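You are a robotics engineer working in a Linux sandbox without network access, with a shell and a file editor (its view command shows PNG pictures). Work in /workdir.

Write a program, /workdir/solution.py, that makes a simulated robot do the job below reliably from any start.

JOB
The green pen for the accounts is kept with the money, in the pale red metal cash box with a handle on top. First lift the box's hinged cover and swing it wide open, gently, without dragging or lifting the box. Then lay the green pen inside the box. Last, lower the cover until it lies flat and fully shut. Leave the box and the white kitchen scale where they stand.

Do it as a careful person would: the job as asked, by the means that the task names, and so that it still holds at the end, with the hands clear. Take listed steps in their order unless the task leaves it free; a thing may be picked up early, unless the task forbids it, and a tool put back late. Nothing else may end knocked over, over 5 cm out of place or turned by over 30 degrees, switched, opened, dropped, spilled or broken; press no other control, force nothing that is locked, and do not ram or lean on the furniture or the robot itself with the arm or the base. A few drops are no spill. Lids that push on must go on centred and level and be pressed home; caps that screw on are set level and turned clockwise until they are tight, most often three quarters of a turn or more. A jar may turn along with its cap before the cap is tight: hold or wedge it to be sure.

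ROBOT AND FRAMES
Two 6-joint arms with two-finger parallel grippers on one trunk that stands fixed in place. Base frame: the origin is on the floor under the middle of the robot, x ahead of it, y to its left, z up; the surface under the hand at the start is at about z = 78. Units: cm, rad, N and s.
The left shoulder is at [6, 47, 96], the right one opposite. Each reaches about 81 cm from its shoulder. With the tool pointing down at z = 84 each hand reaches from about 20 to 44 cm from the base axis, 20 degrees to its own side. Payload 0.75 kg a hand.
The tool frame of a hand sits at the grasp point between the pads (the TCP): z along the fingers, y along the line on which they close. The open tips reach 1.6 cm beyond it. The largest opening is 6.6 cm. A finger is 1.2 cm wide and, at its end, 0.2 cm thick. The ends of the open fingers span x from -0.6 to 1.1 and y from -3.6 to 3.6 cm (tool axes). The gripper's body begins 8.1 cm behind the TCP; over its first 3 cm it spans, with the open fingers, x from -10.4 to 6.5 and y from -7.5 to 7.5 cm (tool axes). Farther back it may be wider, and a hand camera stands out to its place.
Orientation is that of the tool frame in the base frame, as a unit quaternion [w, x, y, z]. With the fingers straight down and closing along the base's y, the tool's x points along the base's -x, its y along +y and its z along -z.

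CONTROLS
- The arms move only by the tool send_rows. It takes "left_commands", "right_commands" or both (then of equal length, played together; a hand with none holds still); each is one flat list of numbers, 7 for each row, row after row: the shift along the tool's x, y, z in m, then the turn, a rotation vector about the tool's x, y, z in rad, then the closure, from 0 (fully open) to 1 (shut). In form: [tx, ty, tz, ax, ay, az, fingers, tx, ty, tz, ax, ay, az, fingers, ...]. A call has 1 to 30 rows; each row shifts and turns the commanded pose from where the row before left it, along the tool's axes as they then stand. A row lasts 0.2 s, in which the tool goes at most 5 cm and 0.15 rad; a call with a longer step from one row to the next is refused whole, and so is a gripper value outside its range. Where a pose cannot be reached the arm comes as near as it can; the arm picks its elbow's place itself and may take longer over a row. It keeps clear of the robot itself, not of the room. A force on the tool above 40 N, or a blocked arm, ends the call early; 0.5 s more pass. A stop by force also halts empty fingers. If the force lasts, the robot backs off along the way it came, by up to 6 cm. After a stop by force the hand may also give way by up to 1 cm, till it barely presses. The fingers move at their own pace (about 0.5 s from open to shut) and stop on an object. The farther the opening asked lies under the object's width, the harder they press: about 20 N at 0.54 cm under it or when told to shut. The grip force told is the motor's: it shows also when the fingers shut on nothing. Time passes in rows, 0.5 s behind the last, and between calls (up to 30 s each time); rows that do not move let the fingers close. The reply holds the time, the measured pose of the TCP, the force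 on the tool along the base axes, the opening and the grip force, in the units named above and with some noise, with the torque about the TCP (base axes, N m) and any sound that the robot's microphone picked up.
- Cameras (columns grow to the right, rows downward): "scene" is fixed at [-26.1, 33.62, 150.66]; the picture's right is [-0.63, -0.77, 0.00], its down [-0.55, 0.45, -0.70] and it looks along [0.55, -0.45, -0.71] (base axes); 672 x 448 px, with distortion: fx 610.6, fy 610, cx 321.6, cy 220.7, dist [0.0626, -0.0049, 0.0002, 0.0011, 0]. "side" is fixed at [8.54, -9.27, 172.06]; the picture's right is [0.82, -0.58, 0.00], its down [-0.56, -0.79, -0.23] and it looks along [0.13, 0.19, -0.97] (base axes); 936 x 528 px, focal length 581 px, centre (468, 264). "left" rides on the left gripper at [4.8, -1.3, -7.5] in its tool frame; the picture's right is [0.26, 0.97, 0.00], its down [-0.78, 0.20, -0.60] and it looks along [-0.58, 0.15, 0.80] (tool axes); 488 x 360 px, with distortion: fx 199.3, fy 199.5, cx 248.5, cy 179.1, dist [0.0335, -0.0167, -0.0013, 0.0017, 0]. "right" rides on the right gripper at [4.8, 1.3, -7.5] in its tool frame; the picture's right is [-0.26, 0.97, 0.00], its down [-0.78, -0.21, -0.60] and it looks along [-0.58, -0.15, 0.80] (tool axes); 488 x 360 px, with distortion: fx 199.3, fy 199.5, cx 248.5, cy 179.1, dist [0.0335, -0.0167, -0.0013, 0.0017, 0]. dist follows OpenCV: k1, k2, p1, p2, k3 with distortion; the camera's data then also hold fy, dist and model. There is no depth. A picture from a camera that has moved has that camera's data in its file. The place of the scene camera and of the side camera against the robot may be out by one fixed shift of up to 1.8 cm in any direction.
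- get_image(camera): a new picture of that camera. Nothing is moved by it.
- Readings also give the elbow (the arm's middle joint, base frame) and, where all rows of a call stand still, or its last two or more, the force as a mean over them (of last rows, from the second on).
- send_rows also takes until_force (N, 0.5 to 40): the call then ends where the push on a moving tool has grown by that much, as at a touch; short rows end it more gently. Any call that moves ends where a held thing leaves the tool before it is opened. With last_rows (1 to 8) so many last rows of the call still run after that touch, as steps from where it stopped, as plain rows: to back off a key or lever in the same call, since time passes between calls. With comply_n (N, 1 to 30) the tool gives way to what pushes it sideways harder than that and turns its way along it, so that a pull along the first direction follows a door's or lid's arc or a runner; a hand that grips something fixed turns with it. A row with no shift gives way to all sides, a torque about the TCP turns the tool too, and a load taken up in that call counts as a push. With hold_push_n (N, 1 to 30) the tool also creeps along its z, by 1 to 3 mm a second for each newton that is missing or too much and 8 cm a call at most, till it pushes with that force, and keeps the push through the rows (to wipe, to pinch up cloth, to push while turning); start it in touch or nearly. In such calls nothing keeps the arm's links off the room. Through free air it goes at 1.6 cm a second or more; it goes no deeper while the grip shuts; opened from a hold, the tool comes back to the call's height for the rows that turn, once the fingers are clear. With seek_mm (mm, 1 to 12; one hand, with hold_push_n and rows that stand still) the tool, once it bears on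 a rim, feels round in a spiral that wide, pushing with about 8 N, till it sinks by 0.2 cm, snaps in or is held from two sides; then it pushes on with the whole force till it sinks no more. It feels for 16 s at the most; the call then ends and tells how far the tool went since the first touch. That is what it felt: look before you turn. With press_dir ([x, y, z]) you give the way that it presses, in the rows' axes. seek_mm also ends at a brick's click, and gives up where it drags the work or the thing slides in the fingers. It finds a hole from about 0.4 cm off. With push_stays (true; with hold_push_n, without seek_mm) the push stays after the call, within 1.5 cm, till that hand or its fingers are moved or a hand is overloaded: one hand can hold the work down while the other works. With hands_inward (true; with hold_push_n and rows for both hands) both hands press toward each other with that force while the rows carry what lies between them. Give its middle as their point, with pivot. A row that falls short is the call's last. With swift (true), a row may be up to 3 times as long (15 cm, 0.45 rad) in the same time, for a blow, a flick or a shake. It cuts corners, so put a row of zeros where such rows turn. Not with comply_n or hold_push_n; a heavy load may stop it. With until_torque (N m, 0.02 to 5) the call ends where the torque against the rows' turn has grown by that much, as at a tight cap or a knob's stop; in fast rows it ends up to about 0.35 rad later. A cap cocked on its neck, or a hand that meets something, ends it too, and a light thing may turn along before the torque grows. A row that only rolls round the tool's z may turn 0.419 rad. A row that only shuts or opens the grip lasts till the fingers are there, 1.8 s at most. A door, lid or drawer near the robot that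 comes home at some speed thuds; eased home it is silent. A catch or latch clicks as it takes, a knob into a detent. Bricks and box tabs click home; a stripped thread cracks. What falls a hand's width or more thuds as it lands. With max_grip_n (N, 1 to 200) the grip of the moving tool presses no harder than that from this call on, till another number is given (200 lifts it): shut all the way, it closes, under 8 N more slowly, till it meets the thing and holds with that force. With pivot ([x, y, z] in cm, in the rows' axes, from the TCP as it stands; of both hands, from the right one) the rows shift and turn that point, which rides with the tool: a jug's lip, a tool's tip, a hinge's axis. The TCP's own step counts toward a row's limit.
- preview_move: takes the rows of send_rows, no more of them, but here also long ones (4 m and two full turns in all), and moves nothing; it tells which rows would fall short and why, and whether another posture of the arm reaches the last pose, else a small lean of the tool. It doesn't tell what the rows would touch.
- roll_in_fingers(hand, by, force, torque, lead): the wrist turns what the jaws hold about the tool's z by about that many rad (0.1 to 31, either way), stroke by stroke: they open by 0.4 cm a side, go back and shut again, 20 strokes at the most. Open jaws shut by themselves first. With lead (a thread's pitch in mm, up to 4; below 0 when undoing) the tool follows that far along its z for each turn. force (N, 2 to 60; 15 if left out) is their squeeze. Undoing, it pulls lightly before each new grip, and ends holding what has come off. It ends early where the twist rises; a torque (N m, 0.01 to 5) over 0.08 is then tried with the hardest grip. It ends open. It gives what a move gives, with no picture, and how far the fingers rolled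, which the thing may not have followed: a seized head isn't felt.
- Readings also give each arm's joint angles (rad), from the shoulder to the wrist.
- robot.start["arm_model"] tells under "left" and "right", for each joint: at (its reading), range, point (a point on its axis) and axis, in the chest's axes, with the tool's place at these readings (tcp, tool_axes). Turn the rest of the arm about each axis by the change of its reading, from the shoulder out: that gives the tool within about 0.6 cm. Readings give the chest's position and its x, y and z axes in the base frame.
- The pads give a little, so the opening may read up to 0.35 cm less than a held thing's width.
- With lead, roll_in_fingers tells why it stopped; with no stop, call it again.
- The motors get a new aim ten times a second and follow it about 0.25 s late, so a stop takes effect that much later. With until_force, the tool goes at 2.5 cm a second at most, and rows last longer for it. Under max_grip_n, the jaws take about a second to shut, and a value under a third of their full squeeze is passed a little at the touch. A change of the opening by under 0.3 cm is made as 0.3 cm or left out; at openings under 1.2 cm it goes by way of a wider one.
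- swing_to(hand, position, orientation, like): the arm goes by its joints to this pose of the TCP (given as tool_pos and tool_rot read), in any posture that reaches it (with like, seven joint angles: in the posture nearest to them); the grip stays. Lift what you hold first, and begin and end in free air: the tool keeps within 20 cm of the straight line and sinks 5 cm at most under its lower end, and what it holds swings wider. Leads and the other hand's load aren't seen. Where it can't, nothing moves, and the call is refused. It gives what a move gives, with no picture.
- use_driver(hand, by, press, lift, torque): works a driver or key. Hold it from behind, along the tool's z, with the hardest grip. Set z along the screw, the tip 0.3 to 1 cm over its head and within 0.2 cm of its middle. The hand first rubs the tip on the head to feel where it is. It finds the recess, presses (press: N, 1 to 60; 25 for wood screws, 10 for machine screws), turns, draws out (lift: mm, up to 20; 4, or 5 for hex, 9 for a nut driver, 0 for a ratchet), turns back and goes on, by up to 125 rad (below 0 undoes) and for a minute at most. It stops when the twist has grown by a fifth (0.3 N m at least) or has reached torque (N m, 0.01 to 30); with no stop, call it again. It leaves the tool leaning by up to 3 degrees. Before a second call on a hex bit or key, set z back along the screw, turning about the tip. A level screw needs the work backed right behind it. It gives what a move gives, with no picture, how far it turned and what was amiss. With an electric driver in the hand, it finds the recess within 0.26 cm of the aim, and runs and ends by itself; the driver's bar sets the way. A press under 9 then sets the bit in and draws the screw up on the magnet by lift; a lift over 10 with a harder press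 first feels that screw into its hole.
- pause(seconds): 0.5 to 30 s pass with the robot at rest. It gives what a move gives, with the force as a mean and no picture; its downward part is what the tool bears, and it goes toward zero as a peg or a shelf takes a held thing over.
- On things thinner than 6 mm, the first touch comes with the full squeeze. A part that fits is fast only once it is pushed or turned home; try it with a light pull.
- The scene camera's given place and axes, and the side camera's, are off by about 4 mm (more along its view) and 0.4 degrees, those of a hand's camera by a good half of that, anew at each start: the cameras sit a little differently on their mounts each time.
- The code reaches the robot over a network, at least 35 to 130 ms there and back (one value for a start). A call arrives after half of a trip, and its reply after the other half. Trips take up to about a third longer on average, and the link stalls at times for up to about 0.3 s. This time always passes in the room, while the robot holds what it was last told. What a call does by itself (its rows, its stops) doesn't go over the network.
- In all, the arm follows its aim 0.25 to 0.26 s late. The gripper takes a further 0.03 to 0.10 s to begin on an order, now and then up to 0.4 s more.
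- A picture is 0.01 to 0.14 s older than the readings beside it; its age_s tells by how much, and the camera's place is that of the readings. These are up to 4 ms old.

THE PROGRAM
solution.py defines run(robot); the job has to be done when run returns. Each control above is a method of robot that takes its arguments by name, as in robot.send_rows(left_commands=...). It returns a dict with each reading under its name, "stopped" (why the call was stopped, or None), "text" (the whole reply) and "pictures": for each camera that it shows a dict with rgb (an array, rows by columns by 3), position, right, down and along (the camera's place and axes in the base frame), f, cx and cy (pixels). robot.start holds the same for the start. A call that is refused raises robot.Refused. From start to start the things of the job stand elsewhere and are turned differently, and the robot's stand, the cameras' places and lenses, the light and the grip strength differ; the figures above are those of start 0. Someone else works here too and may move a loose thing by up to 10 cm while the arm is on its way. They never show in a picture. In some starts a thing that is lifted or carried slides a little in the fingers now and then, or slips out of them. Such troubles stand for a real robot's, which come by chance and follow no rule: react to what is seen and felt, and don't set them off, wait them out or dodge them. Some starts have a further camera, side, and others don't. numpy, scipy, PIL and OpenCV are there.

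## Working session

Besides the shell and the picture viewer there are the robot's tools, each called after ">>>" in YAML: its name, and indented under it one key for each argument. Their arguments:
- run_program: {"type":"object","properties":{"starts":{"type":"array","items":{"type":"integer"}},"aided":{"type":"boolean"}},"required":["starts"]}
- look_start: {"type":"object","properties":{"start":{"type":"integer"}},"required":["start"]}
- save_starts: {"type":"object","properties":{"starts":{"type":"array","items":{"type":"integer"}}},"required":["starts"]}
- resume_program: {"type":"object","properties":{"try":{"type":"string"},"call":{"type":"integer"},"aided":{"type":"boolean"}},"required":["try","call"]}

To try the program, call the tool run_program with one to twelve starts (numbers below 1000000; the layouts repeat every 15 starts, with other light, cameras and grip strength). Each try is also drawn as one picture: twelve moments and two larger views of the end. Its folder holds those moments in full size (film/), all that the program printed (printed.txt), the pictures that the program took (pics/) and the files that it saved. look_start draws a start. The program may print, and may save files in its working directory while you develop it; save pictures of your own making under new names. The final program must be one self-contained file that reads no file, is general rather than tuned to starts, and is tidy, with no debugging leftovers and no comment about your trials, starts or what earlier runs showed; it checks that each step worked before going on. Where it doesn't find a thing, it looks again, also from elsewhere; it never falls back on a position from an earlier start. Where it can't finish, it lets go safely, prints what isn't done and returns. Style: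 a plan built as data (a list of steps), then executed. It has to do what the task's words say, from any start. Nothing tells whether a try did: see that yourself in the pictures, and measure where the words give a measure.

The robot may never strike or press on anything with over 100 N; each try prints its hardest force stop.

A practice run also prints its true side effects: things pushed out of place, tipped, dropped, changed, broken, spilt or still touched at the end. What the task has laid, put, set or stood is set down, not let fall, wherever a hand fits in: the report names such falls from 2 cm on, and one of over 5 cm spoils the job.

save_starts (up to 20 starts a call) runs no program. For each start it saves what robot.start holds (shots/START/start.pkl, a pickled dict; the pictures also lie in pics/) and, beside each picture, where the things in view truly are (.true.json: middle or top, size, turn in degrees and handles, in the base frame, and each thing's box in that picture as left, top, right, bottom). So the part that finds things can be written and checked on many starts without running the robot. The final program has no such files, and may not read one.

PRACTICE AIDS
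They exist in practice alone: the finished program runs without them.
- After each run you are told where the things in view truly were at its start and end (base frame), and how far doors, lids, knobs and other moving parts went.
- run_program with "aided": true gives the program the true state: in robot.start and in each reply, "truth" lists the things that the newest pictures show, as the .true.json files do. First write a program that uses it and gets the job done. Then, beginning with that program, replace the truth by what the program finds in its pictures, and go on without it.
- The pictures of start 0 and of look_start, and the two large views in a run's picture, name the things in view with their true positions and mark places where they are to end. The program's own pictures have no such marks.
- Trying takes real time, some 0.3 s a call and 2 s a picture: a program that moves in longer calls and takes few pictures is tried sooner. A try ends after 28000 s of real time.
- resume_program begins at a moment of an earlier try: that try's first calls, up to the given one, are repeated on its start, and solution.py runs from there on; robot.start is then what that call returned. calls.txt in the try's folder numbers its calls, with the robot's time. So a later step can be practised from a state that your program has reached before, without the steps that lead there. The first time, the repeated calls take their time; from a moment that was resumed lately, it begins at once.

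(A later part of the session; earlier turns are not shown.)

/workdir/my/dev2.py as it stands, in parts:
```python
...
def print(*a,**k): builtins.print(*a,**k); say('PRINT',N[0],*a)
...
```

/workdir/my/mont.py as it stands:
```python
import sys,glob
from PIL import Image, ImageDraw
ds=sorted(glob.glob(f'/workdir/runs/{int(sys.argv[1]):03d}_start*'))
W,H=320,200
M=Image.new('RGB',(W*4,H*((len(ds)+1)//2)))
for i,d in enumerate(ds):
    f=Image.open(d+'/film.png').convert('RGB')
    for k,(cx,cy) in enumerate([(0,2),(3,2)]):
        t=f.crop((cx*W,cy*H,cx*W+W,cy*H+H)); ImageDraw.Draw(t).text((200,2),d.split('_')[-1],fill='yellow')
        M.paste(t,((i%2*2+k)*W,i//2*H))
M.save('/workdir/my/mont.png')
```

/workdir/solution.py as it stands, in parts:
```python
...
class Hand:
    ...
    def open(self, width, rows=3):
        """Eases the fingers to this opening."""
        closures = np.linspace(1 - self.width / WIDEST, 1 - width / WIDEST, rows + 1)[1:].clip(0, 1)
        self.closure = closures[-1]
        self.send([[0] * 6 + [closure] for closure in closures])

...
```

>>> run_program:
  starts: [220,221,222,223,224]

```text
start 220: the program ran to its end; ended at 244 s after 174 calls; force stops 0; side effects: none; picture: runs/034_start220/film.png
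truly, at the start (base frame, cm): cash box lid middle [34.8, 1.0, 84.7], turned to -0.0 degrees (shut 0.0, open 100.0); pen middle [26.7, -20.8, 78.5], turned 66.0 degrees; cardamom drawer middle [53.2, -16.2, 111.9], slid to 0.0 (shut 0.0, open 11.3); coriander drawer middle [53.2, -16.2, 102.4], slid to 0.0 (shut 0.0, open 11.3); cardamom packet middle [55.0, -16.2, 110.4], turned -90.0 degrees; dried anchovies drawer middle [53.2, -16.2, 121.4], slid to 0.0 (shut 0.0, open 11.3); fenugreek drawer middle [53.2, -28.5, 111.9], slid to 0.0 (shut 0.0, open 11.3); cloves drawer middle [53.2, -3.9, 111.9], slid to 0.0 (shut 0.0, open 11.3); dried anchovies packet middle [55.0, -16.2, 119.9], turned -90.0 degrees; pepper drawer middle [53.2, -28.5, 102.4], slid to 0.0 (shut 0.0, open 11.3); turmeric drawer middle [53.2, 8.4, 102.4], slid to 0.0 (shut 0.0, open 11.3); cumin drawer middle [53.2, -3.9, 102.4], slid to 0.0 (shut 0.0, open 11.3); fenugreek packet middle [55.0, -28.5, 110.4], turned -90.0 degrees; curry powder drawer middle [53.2, 8.4, 111.9], slid to 0.0 (shut 0.0, open 11.3); cloves packet middle [55.0, -3.9, 110.4], turned -90.0 degrees; peanuts drawer middle [53.2, -28.5, 121.4], slid to 0.0 (shut 0.0, open 11.3)
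truly, at the end (base frame, cm): cash box lid middle [34.5, 1.5, 84.7], turned to -0.0 degrees (shut 0.0, open 100.0); pen middle [35.0, 0.8, 79.0], turned 92.0 degrees; kitchen scale tare button middle [36.3, -27.5, 79.9], slid to -0.0 (shut 0.0, open 0.2); lychees can middle [38.1, 49.6, 84.0], turned -98.0 degrees; coconut jam can middle [47.0, 25.2, 84.0], turned -81.0 degrees; sweet corn can middle [47.1, 33.1, 84.0], turned -95.0 degrees; lychees can middle [47.0, 41.5, 84.0], turned -81.0 degrees; cash box middle [34.6, 1.5, 81.0], turned -88.0 degrees; pepper drawer middle [53.2, -28.5, 102.4], slid to 0.0 (shut 0.0, open 11.3); fenugreek drawer middle [53.2, -28.5, 111.9], slid to 0.0 (shut 0.0, open 11.3); kitchen scale middle [44.9, -22.0, 78.9], turned -90.0 degrees; evaporated milk can middle [37.9, 57.5, 84.0], turned -95.0 degrees; pepper packet middle [55.0, -28.5, 100.9]; turmeric drawer middle [53.2, 8.4, 102.4], slid to 0.0 (shut 0.0, open 11.3); fenugreek packet middle [55.0, -28.5, 110.4], turned -90.0 degrees; curry powder drawer middle [53.2, 8.4, 111.9], slid to 0.0 (shut 0.0, open 11.3)
truly, parts that move: cash box lid turns from 0 (shut) to 100 (open) degrees: -0 at the start, -0 to 92.5 on the way, -0 at the end; cardamom drawer slides from 0 (shut) to 113 (open) mm: 0 at the start, 0 to 0 on the way, 0 at the end; coriander drawer slides from 0 (shut) to 113 (open) mm: 0 at the start, 0 to 0 on the way, 0 at the end; dried anchovies drawer slides from 0 (shut) to 113 (open) mm: 0 at the start, 0 to 0 on the way, 0 at the end; fenugreek drawer slides from 0 (shut) to 113 (open) mm: 0 at the start, 0 to 0 on the way, 0 at the end; cloves drawer slides from 0 (shut) to 113 (open) mm: 0 at the start, 0 to 0 on the way, 0 at the end; pepper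 drawer slides from 0 (shut) to 113 (open) mm: 0 at the start, 0 to 0 on the way, 0 at the end; turmeric drawer slides from 0 (shut) to 113 (open) mm: 0 at the start, 0 to 0 on the way, 0 at the end
Done: the green pen is in the box and the cover is shut.

start 221: the program ran to its end; ended at 263 s after 209 calls; force stops 0; side effects: none; picture: runs/034_start221/film.png
truly, at the start (base frame, cm): cash box lid middle [44.9, 1.0, 84.7], turned to -0.0 degrees (shut 0.0, open 100.0); pen middle [31.1, -18.5, 78.5], turned 72.0 degrees; coriander drawer middle [58.2, -11.2, 102.4], slid to 0.0 (shut 0.0, open 11.3); cardamom drawer middle [58.2, -11.2, 111.9], slid to 0.0 (shut 0.0, open 11.3); pepper drawer middle [58.2, -23.5, 102.4], slid to 0.0 (shut 0.0, open 11.3); fenugreek drawer middle [58.2, -23.5, 111.9], slid to 0.0 (shut 0.0, open 11.3); fenugreek packet middle [60.0, -23.5, 110.4], turned -90.0 degrees; turmeric drawer middle [58.2, 13.4, 102.4], slid to 0.0 (shut 0.0, open 11.3); curry powder drawer middle [58.2, 13.4, 111.9], slid to 0.0 (shut 0.0, open 11.3); dried anchovies drawer middle [58.2, -11.2, 121.4], slid to 0.0 (shut 0.0, open 11.3); cumin drawer middle [58.2, 1.1, 102.4], slid to 0.0 (shut 0.0, open 11.3); cloves drawer middle [58.2, 1.1, 111.9], slid to 0.0 (shut 0.0, open 11.3); peanuts drawer middle [58.2, -23.5, 121.4], slid to 0.0 (shut 0.0, open 11.3); peanuts packet middle [60.0, -23.5, 119.9], turned -90.0 degrees; cash box middle [45.0, 1.0, 81.0], turned -90.0 degrees; kitchen scale tare button middle [46.4, -27.5, 79.9], slid to -0.0 (shut 0.0, open 0.2)
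truly, at the end (base frame, cm): cash box lid middle [44.3, 1.3, 84.7], turned to -0.0 degrees (shut 0.0, open 100.0); pen middle [43.9, 0.7, 79.0], turned 93.0 degrees; kitchen scale tare button middle [46.4, -27.5, 79.9], slid to -0.0 (shut 0.0, open 0.2); coconut jam can middle [52.0, 30.2, 84.0], turned -81.0 degrees; sweet corn can middle [52.1, 38.1, 84.0], turned -95.0 degrees; lychees can middle [43.1, 54.6, 84.0], turned -98.0 degrees
truly, parts that move: cash box lid turns from 0 (shut) to 100 (open) degrees: -0 at the start, -0 to 92.9 on the way, -0 at the end; coriander drawer slides from 0 (shut) to 113 (open) mm: 0 at the start, 0 to 0 on the way, 0 at the end; cardamom drawer slides from 0 (shut) to 113 (open) mm: 0 at the start, 0 to 0 on the way, 0 at the end; pepper drawer slides from 0 (shut) to 113 (open) mm: 0 at the start, 0 to 0 on the way, 0 at the end; fenugreek drawer slides from 0 (shut) to 113 (open) mm: 0 at the start, 0 to 0 on the way, 0 at the end; turmeric drawer slides from 0 (shut) to 113 (open) mm: 0 at the start, 0 to 0 on the way, 0 at the end; curry powder drawer slides from 0 (shut) to 113 (open) mm: 0 at the start, 0 to 0 on the way, 0 at the end; dried anchovies drawer slides from 0 (shut) to 113 (open) mm: 0 at the start, 0 to 0 on the way, 0 at the end
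Trouble in the step 'lay the green pen in the box': the pen has been moved
Done: the green pen is in the box and the cover is shut.

start 222: the program ran to its end; ended at 253 s after 185 calls; force stops 0; side effects: none; picture: runs/034_start222/film.png
truly, at the start (base frame, cm): cash box lid middle [39.9, -11.1, 84.7], turned to -0.0 degrees (shut 0.0, open 100.0); pen middle [28.2, -41.3, 78.5], turned 84.0 degrees; nasi lemak packet middle [41.5, 51.4, 114.3]; nasi lemak packet middle [41.7, 62.1, 114.3]; packet tray middle [47.0, 57.0, 113.1], turned -90.0 degrees; fenugreek drawer middle [53.2, -43.4, 111.9], slid to 0.0 (shut 0.0, open 11.3); nasi lemak packet middle [52.2, 51.5, 114.3]; cardamom drawer middle [53.2, -31.1, 111.9], slid to 0.0 (shut 0.0, open 11.3); pepper drawer middle [53.2, -43.4, 102.4], slid to 0.0 (shut 0.0, open 11.3); peanuts drawer middle [53.2, -43.4, 121.4], slid to 0.0 (shut 0.0, open 11.3); coriander drawer middle [53.2, -31.1, 102.4], slid to 0.0 (shut 0.0, open 11.3); dried anchovies drawer middle [53.2, -31.1, 121.4], slid to 0.0 (shut 0.0, open 11.3); pepper packet middle [55.0, -43.4, 100.9]; nasi lemak packet middle [52.1, 62.1, 114.3]; coriander packet middle [55.0, -31.1, 100.9]; coconut jam can middle [37.9, 50.9, 84.0], turned -91.0 degrees
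truly, at the end (base frame, cm): cash box lid middle [39.3, -11.1, 84.7], turned to -0.0 degrees (shut 0.0, open 100.0); pen middle [40.4, -12.0, 78.9], turned 84.0 degrees; lychees can middle [38.1, 34.6, 84.0], turned -98.0 degrees; evaporated milk can middle [37.9, 42.5, 84.0], turned -95.0 degrees; kitchen scale tare button middle [41.4, -39.6, 79.9], slid to -0.0 (shut 0.0, open 0.2); nasi lemak packet middle [41.5, 51.4, 114.3]; lychees can middle [47.0, 26.5, 84.0], turned -81.0 degrees; coconut jam can middle [37.9, 50.9, 84.0], turned -91.0 degrees; lychees can middle [47.1, 34.5, 84.0], turned -80.0 degrees; sweet corn can middle [47.1, 18.1, 84.0], turned -95.0 degrees; pepper drawer middle [53.2, -43.4, 102.4], slid to 0.0 (shut 0.0, open 11.3); coriander drawer middle [53.2, -31.1, 102.4], slid to 0.0 (shut 0.0, open 11.3); fenugreek drawer middle [53.2, -43.4, 111.9], slid to 0.0 (shut 0.0, open 11.3); evaporated milk can middle [47.2, 42.6, 84.0], turned -82.0 degrees; cardamom drawer middle [53.2, -31.1, 111.9], slid to 0.0 (shut 0.0, open 11.3); coconut jam can middle [47.0, 10.2, 84.0], turned -81.0 degrees
truly, parts that move: cash box lid turns from 0 (shut) to 100 (open) degrees: -0 at the start, -0 to 92.4 on the way, -0 at the end; fenugreek drawer slides from 0 (shut) to 113 (open) mm: 0 at the start, 0 to 0 on the way, 0 at the end; cardamom drawer slides from 0 (shut) to 113 (open) mm: 0 at the start, 0 to 0 on the way, 0 at the end; pepper drawer slides from 0 (shut) to 113 (open) mm: 0 at the start, 0 to 0 on the way, 0 at the end; peanuts drawer slides from 0 (shut) to 113 (open) mm: 0 at the start, 0 to 0 on the way, 0 at the end; coriander drawer slides from 0 (shut) to 113 (open) mm: 0 at the start, 0 to 0 on the way, 0 at the end; dried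 anchovies drawer slides from 0 (shut) to 113 (open) mm: 0 at the start, 0 to 0 on the way, 0 at the end; kitchen scale tare button slides from 0 (shut) to 2 (open) mm: -0 at the start, -0 to -0 on the way, -0 at the end
Done: the green pen is in the box and the cover is shut.

start 223: the program ran to its end; ended at 220 s after 174 calls; force stops 0; side effects: none; picture: runs/034_start223/film.png
truly, at the start (base frame, cm): cash box lid middle [40.0, 11.0, 84.7], turned to -0.0 degrees (shut 0.0, open 100.0); pen middle [31.6, -12.9, 78.5], turned 109.0 degrees; turmeric drawer middle [58.2, 18.4, 102.4], slid to 0.0 (shut 0.0, open 11.3); curry powder drawer middle [58.2, 18.4, 111.9], slid to 0.0 (shut 0.0, open 11.3); cash box middle [40.1, 11.0, 81.0], turned -90.0 degrees; curry powder packet middle [60.0, 18.4, 110.4], turned -90.0 degrees; cumin drawer middle [58.2, 6.1, 102.4], slid to 0.0 (shut 0.0, open 11.3); coriander drawer middle [58.2, -6.2, 102.4], slid to 0.0 (shut 0.0, open 11.3); cloves drawer middle [58.2, 6.1, 111.9], slid to 0.0 (shut 0.0, open 11.3); cardamom drawer middle [58.2, -6.2, 111.9], slid to 0.0 (shut 0.0, open 11.3); kitchen scale tare button middle [41.5, -17.5, 79.9], slid to -0.0 (shut 0.0, open 0.2); salt drawer middle [58.2, 18.4, 121.4], slid to 0.0 (shut 0.0, open 11.3); pepper drawer middle [58.2, -18.5, 102.4], slid to 0.0 (shut 0.0, open 11.3); cloves packet middle [60.0, 6.1, 110.4], turned -90.0 degrees; fenugreek drawer middle [58.2, -18.5, 111.9], slid to 0.0 (shut 0.0, open 11.3); cardamom packet middle [60.0, -6.2, 110.4], turned -90.0 degrees
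truly, at the end (base frame, cm): cash box lid middle [39.7, 11.4, 84.7], turned to -0.0 degrees (shut 0.0, open 100.0); pen middle [39.3, 11.6, 79.1], turned 90.0 degrees; cash box middle [39.9, 11.4, 81.0], turned -89.0 degrees; kitchen scale tare button middle [41.5, -17.5, 79.9], slid to -0.0 (shut 0.0, open 0.2); coconut jam can middle [52.0, 35.2, 84.0], turned -81.0 degrees; turmeric drawer middle [58.2, 18.4, 102.4], slid to 0.0 (shut 0.0, open 11.3)
truly, parts that move: cash box lid turns from 0 (shut) to 100 (open) degrees: -0 at the start, -0 to 93.6 on the way, -0 at the end; turmeric drawer slides from 0 (shut) to 113 (open) mm: 0 at the start, 0 to 0 on the way, 0 at the end; curry powder drawer slides from 0 (shut) to 113 (open) mm: 0 at the start, 0 to 0 on the way, 0 at the end; cumin drawer slides from 0 (shut) to 113 (open) mm: 0 at the start, 0 to 0 on the way, 0 at the end; coriander drawer slides from 0 (shut) to 113 (open) mm: 0 at the start, 0 to 0 on the way, 0 at the end; cloves drawer slides from 0 (shut) to 113 (open) mm: 0 at the start, 0 to 0 on the way, 0 at the end; cardamom drawer slides from 0 (shut) to 113 (open) mm: 0 at the start, 0 to 0 on the way, 0 at the end; kitchen scale tare button slides from 0 (shut) to 2 (open) mm: -0 at the start, -0 to -0 on the way, -0 at the end
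Done: the green pen is in the box and the cover is shut.

start 224: the program ran to its end; ended at 227 s after 171 calls; force stops 0; side effects: none; picture: runs/034_start224/film.png
truly, at the start (base frame, cm): cash box lid middle [33.8, 6.0, 84.7], turned to -0.0 degrees (shut 0.0, open 100.0); pen middle [27.8, -16.2, 78.5], turned -112.0 degrees; coriander drawer middle [53.2, -11.2, 102.4], slid to 0.0 (shut 0.0, open 11.3); cardamom drawer middle [53.2, -11.2, 111.9], slid to 0.0 (shut 0.0, open 11.3); turmeric drawer middle [53.2, 13.4, 102.4], slid to 0.0 (shut 0.0, open 11.3); cumin drawer middle [53.2, 1.1, 102.4], slid to 0.0 (shut 0.0, open 11.3); curry powder drawer middle [53.2, 13.4, 111.9], slid to 0.0 (shut 0.0, open 11.3); cloves drawer middle [53.2, 1.1, 111.9], slid to 0.0 (shut 0.0, open 11.3); cash box middle [33.9, 6.0, 81.0], turned -90.0 degrees; dried anchovies drawer middle [53.2, -11.2, 121.4], slid to 0.0 (shut 0.0, open 11.3); pepper drawer middle [53.2, -23.5, 102.4], slid to 0.0 (shut 0.0, open 11.3); fenugreek drawer middle [53.2, -23.5, 111.9], slid to 0.0 (shut 0.0, open 11.3); kitchen scale tare button middle [35.3, -22.5, 79.9], slid to -0.0 (shut 0.0, open 0.2); salt drawer middle [53.2, 13.4, 121.4], slid to 0.0 (shut 0.0, open 11.3); sugar drawer middle [53.2, 1.1, 121.4], slid to 0.0 (shut 0.0, open 11.3); kitchen scale middle [43.9, -17.0, 78.9], turned -90.0 degrees
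truly, at the end (base frame, cm): cash box lid middle [33.5, 6.6, 84.7], turned to -0.0 degrees (shut 0.0, open 100.0); pen middle [32.1, 5.7, 79.0], turned -90.0 degrees; kitchen scale tare button middle [35.3, -22.5, 79.9], slid to -0.0 (shut 0.0, open 0.2); cash box middle [33.7, 6.6, 81.0], turned -90.0 degrees; coconut jam can middle [47.0, 30.2, 84.0], turned -81.0 degrees; sweet corn can middle [47.1, 38.1, 84.0], turned -95.0 degrees; turmeric drawer middle [53.2, 13.4, 102.4], slid to 0.0 (shut 0.0, open 11.3); lychees can middle [38.1, 54.6, 84.0], turned -98.0 degrees; pepper drawer middle [53.2, -23.5, 102.4], slid to 0.0 (shut 0.0, open 11.3); curry powder drawer middle [53.2, 13.4, 111.9], slid to 0.0 (shut 0.0, open 11.3); lychees can middle [47.0, 46.5, 84.0], turned -81.0 degrees; fenugreek drawer middle [53.2, -23.5, 111.9], slid to 0.0 (shut 0.0, open 11.3); kitchen scale middle [43.9, -17.0, 78.9], turned -90.0 degrees
truly, parts that move: cash box lid turns from 0 (shut) to 100 (open) degrees: -0 at the start, -0 to 93.4 on the way, -0 at the end; coriander drawer slides from 0 (shut) to 113 (open) mm: 0 at the start, 0 to 0 on the way, 0 at the end; cardamom drawer slides from 0 (shut) to 113 (open) mm: 0 at the start, 0 to 0 on the way, 0 at the end; turmeric drawer slides from 0 (shut) to 113 (open) mm: 0 at the start, 0 to 0 on the way, 0 at the end; cumin drawer slides from 0 (shut) to 113 (open) mm: 0 at the start, 0 to 0 on the way, 0 at the end; curry powder drawer slides from 0 (shut) to 113 (open) mm: 0 at the start, 0 to 0 on the way, 0 at the end; cloves drawer slides from 0 (shut) to 113 (open) mm: 0 at the start, 0 to 0 on the way, 0 at the end; dried anchovies drawer slides from 0 (shut) to 113 (open) mm: 0 at the start, 0 to 0 on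 the way, 0 at the end
Done: the green pen is in the box and the cover is shut.
```

```bash
cd /workdir && md5sum solution.py my/final_v2.py && wc -l solution.py && python3 -c "import ast;ast.parse(open('solution.py').read());print('ok')" && grep -n -i -E "truth|open\(|pickle|debug|imwrite|\.save\(" solution.py | head; python3 my/mont.py 33 && cp my/mont.png my/mont33.png; python3 my/mont.py 34 && cp my/mont.png my/mont34.png; ls -la my/mont3*.png
```

```text
5ac15d03827b0ec815c4482ed1594902  solution.py
5ac15d03827b0ec815c4482ed1594902  my/final_v2.py
1221 solution.py
ok
574:    def open(self, width, rows=3):
901:        left.open(3.0)
996:        self.right.open(WIDEST if self.angle > STEEP else FORK_OPENING)
1000:    def check_open(self):
1073:        right.open(1.5)
1116:        right.open(2.2)
1140:            right.open(2.2)
1155:            self.right.open(2.2)
-rw-r--r-- 1 agent agent 1681717 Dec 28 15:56 my/mont33.png
-rw-r--r-- 1 agent agent  844995 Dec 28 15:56 my/mont34.png
```

View /workdir/my/mont33.png

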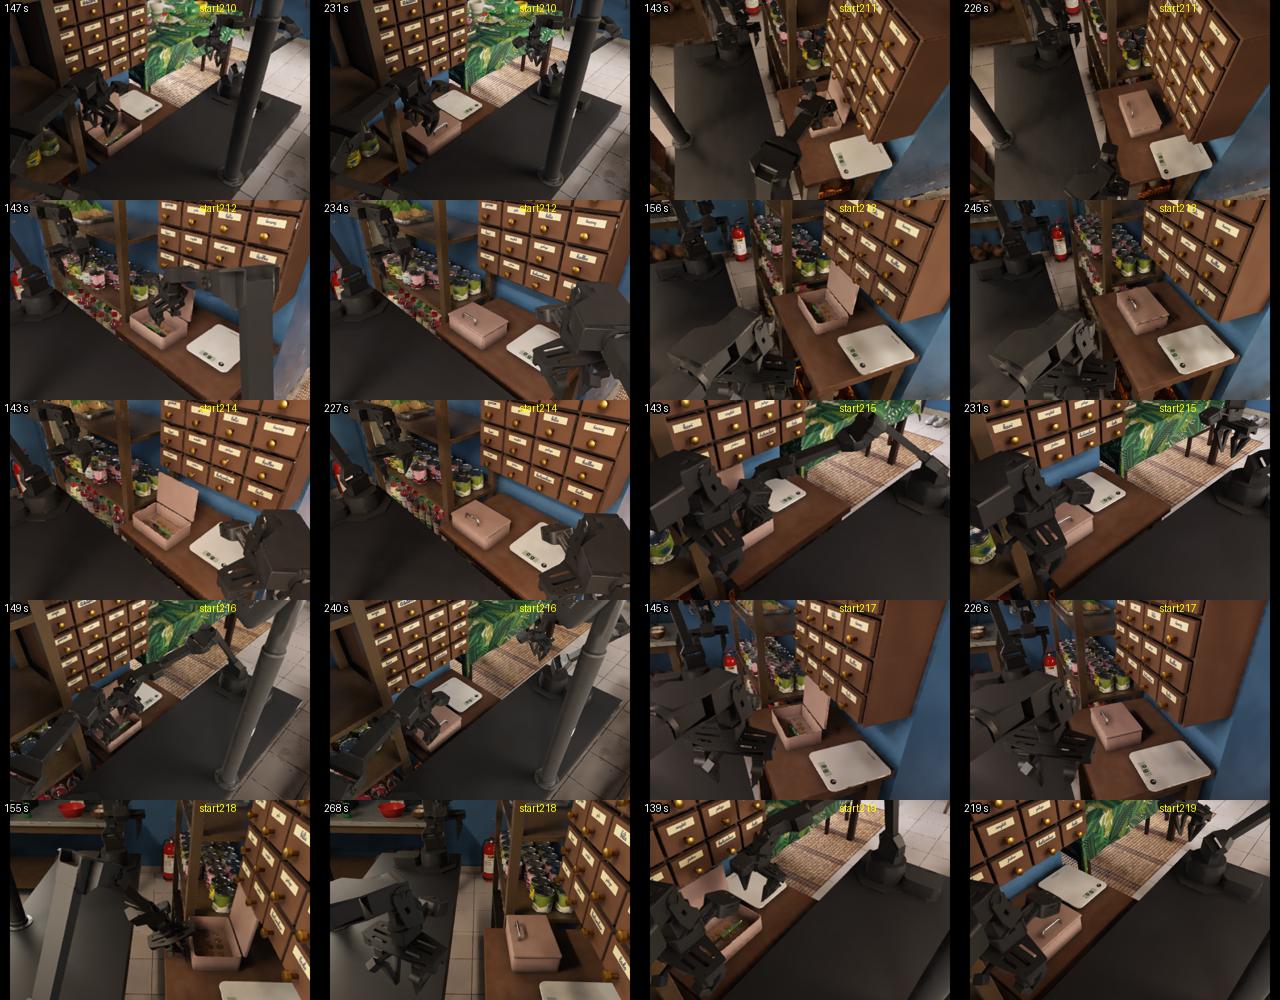

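View /workdir/my/mont34.png

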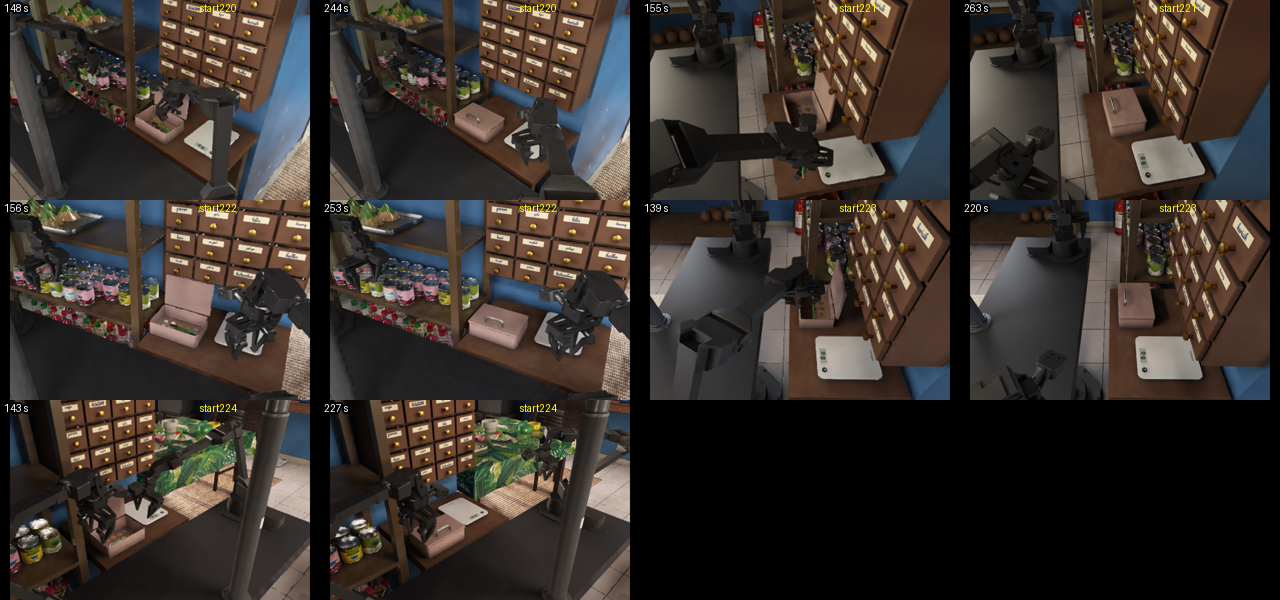

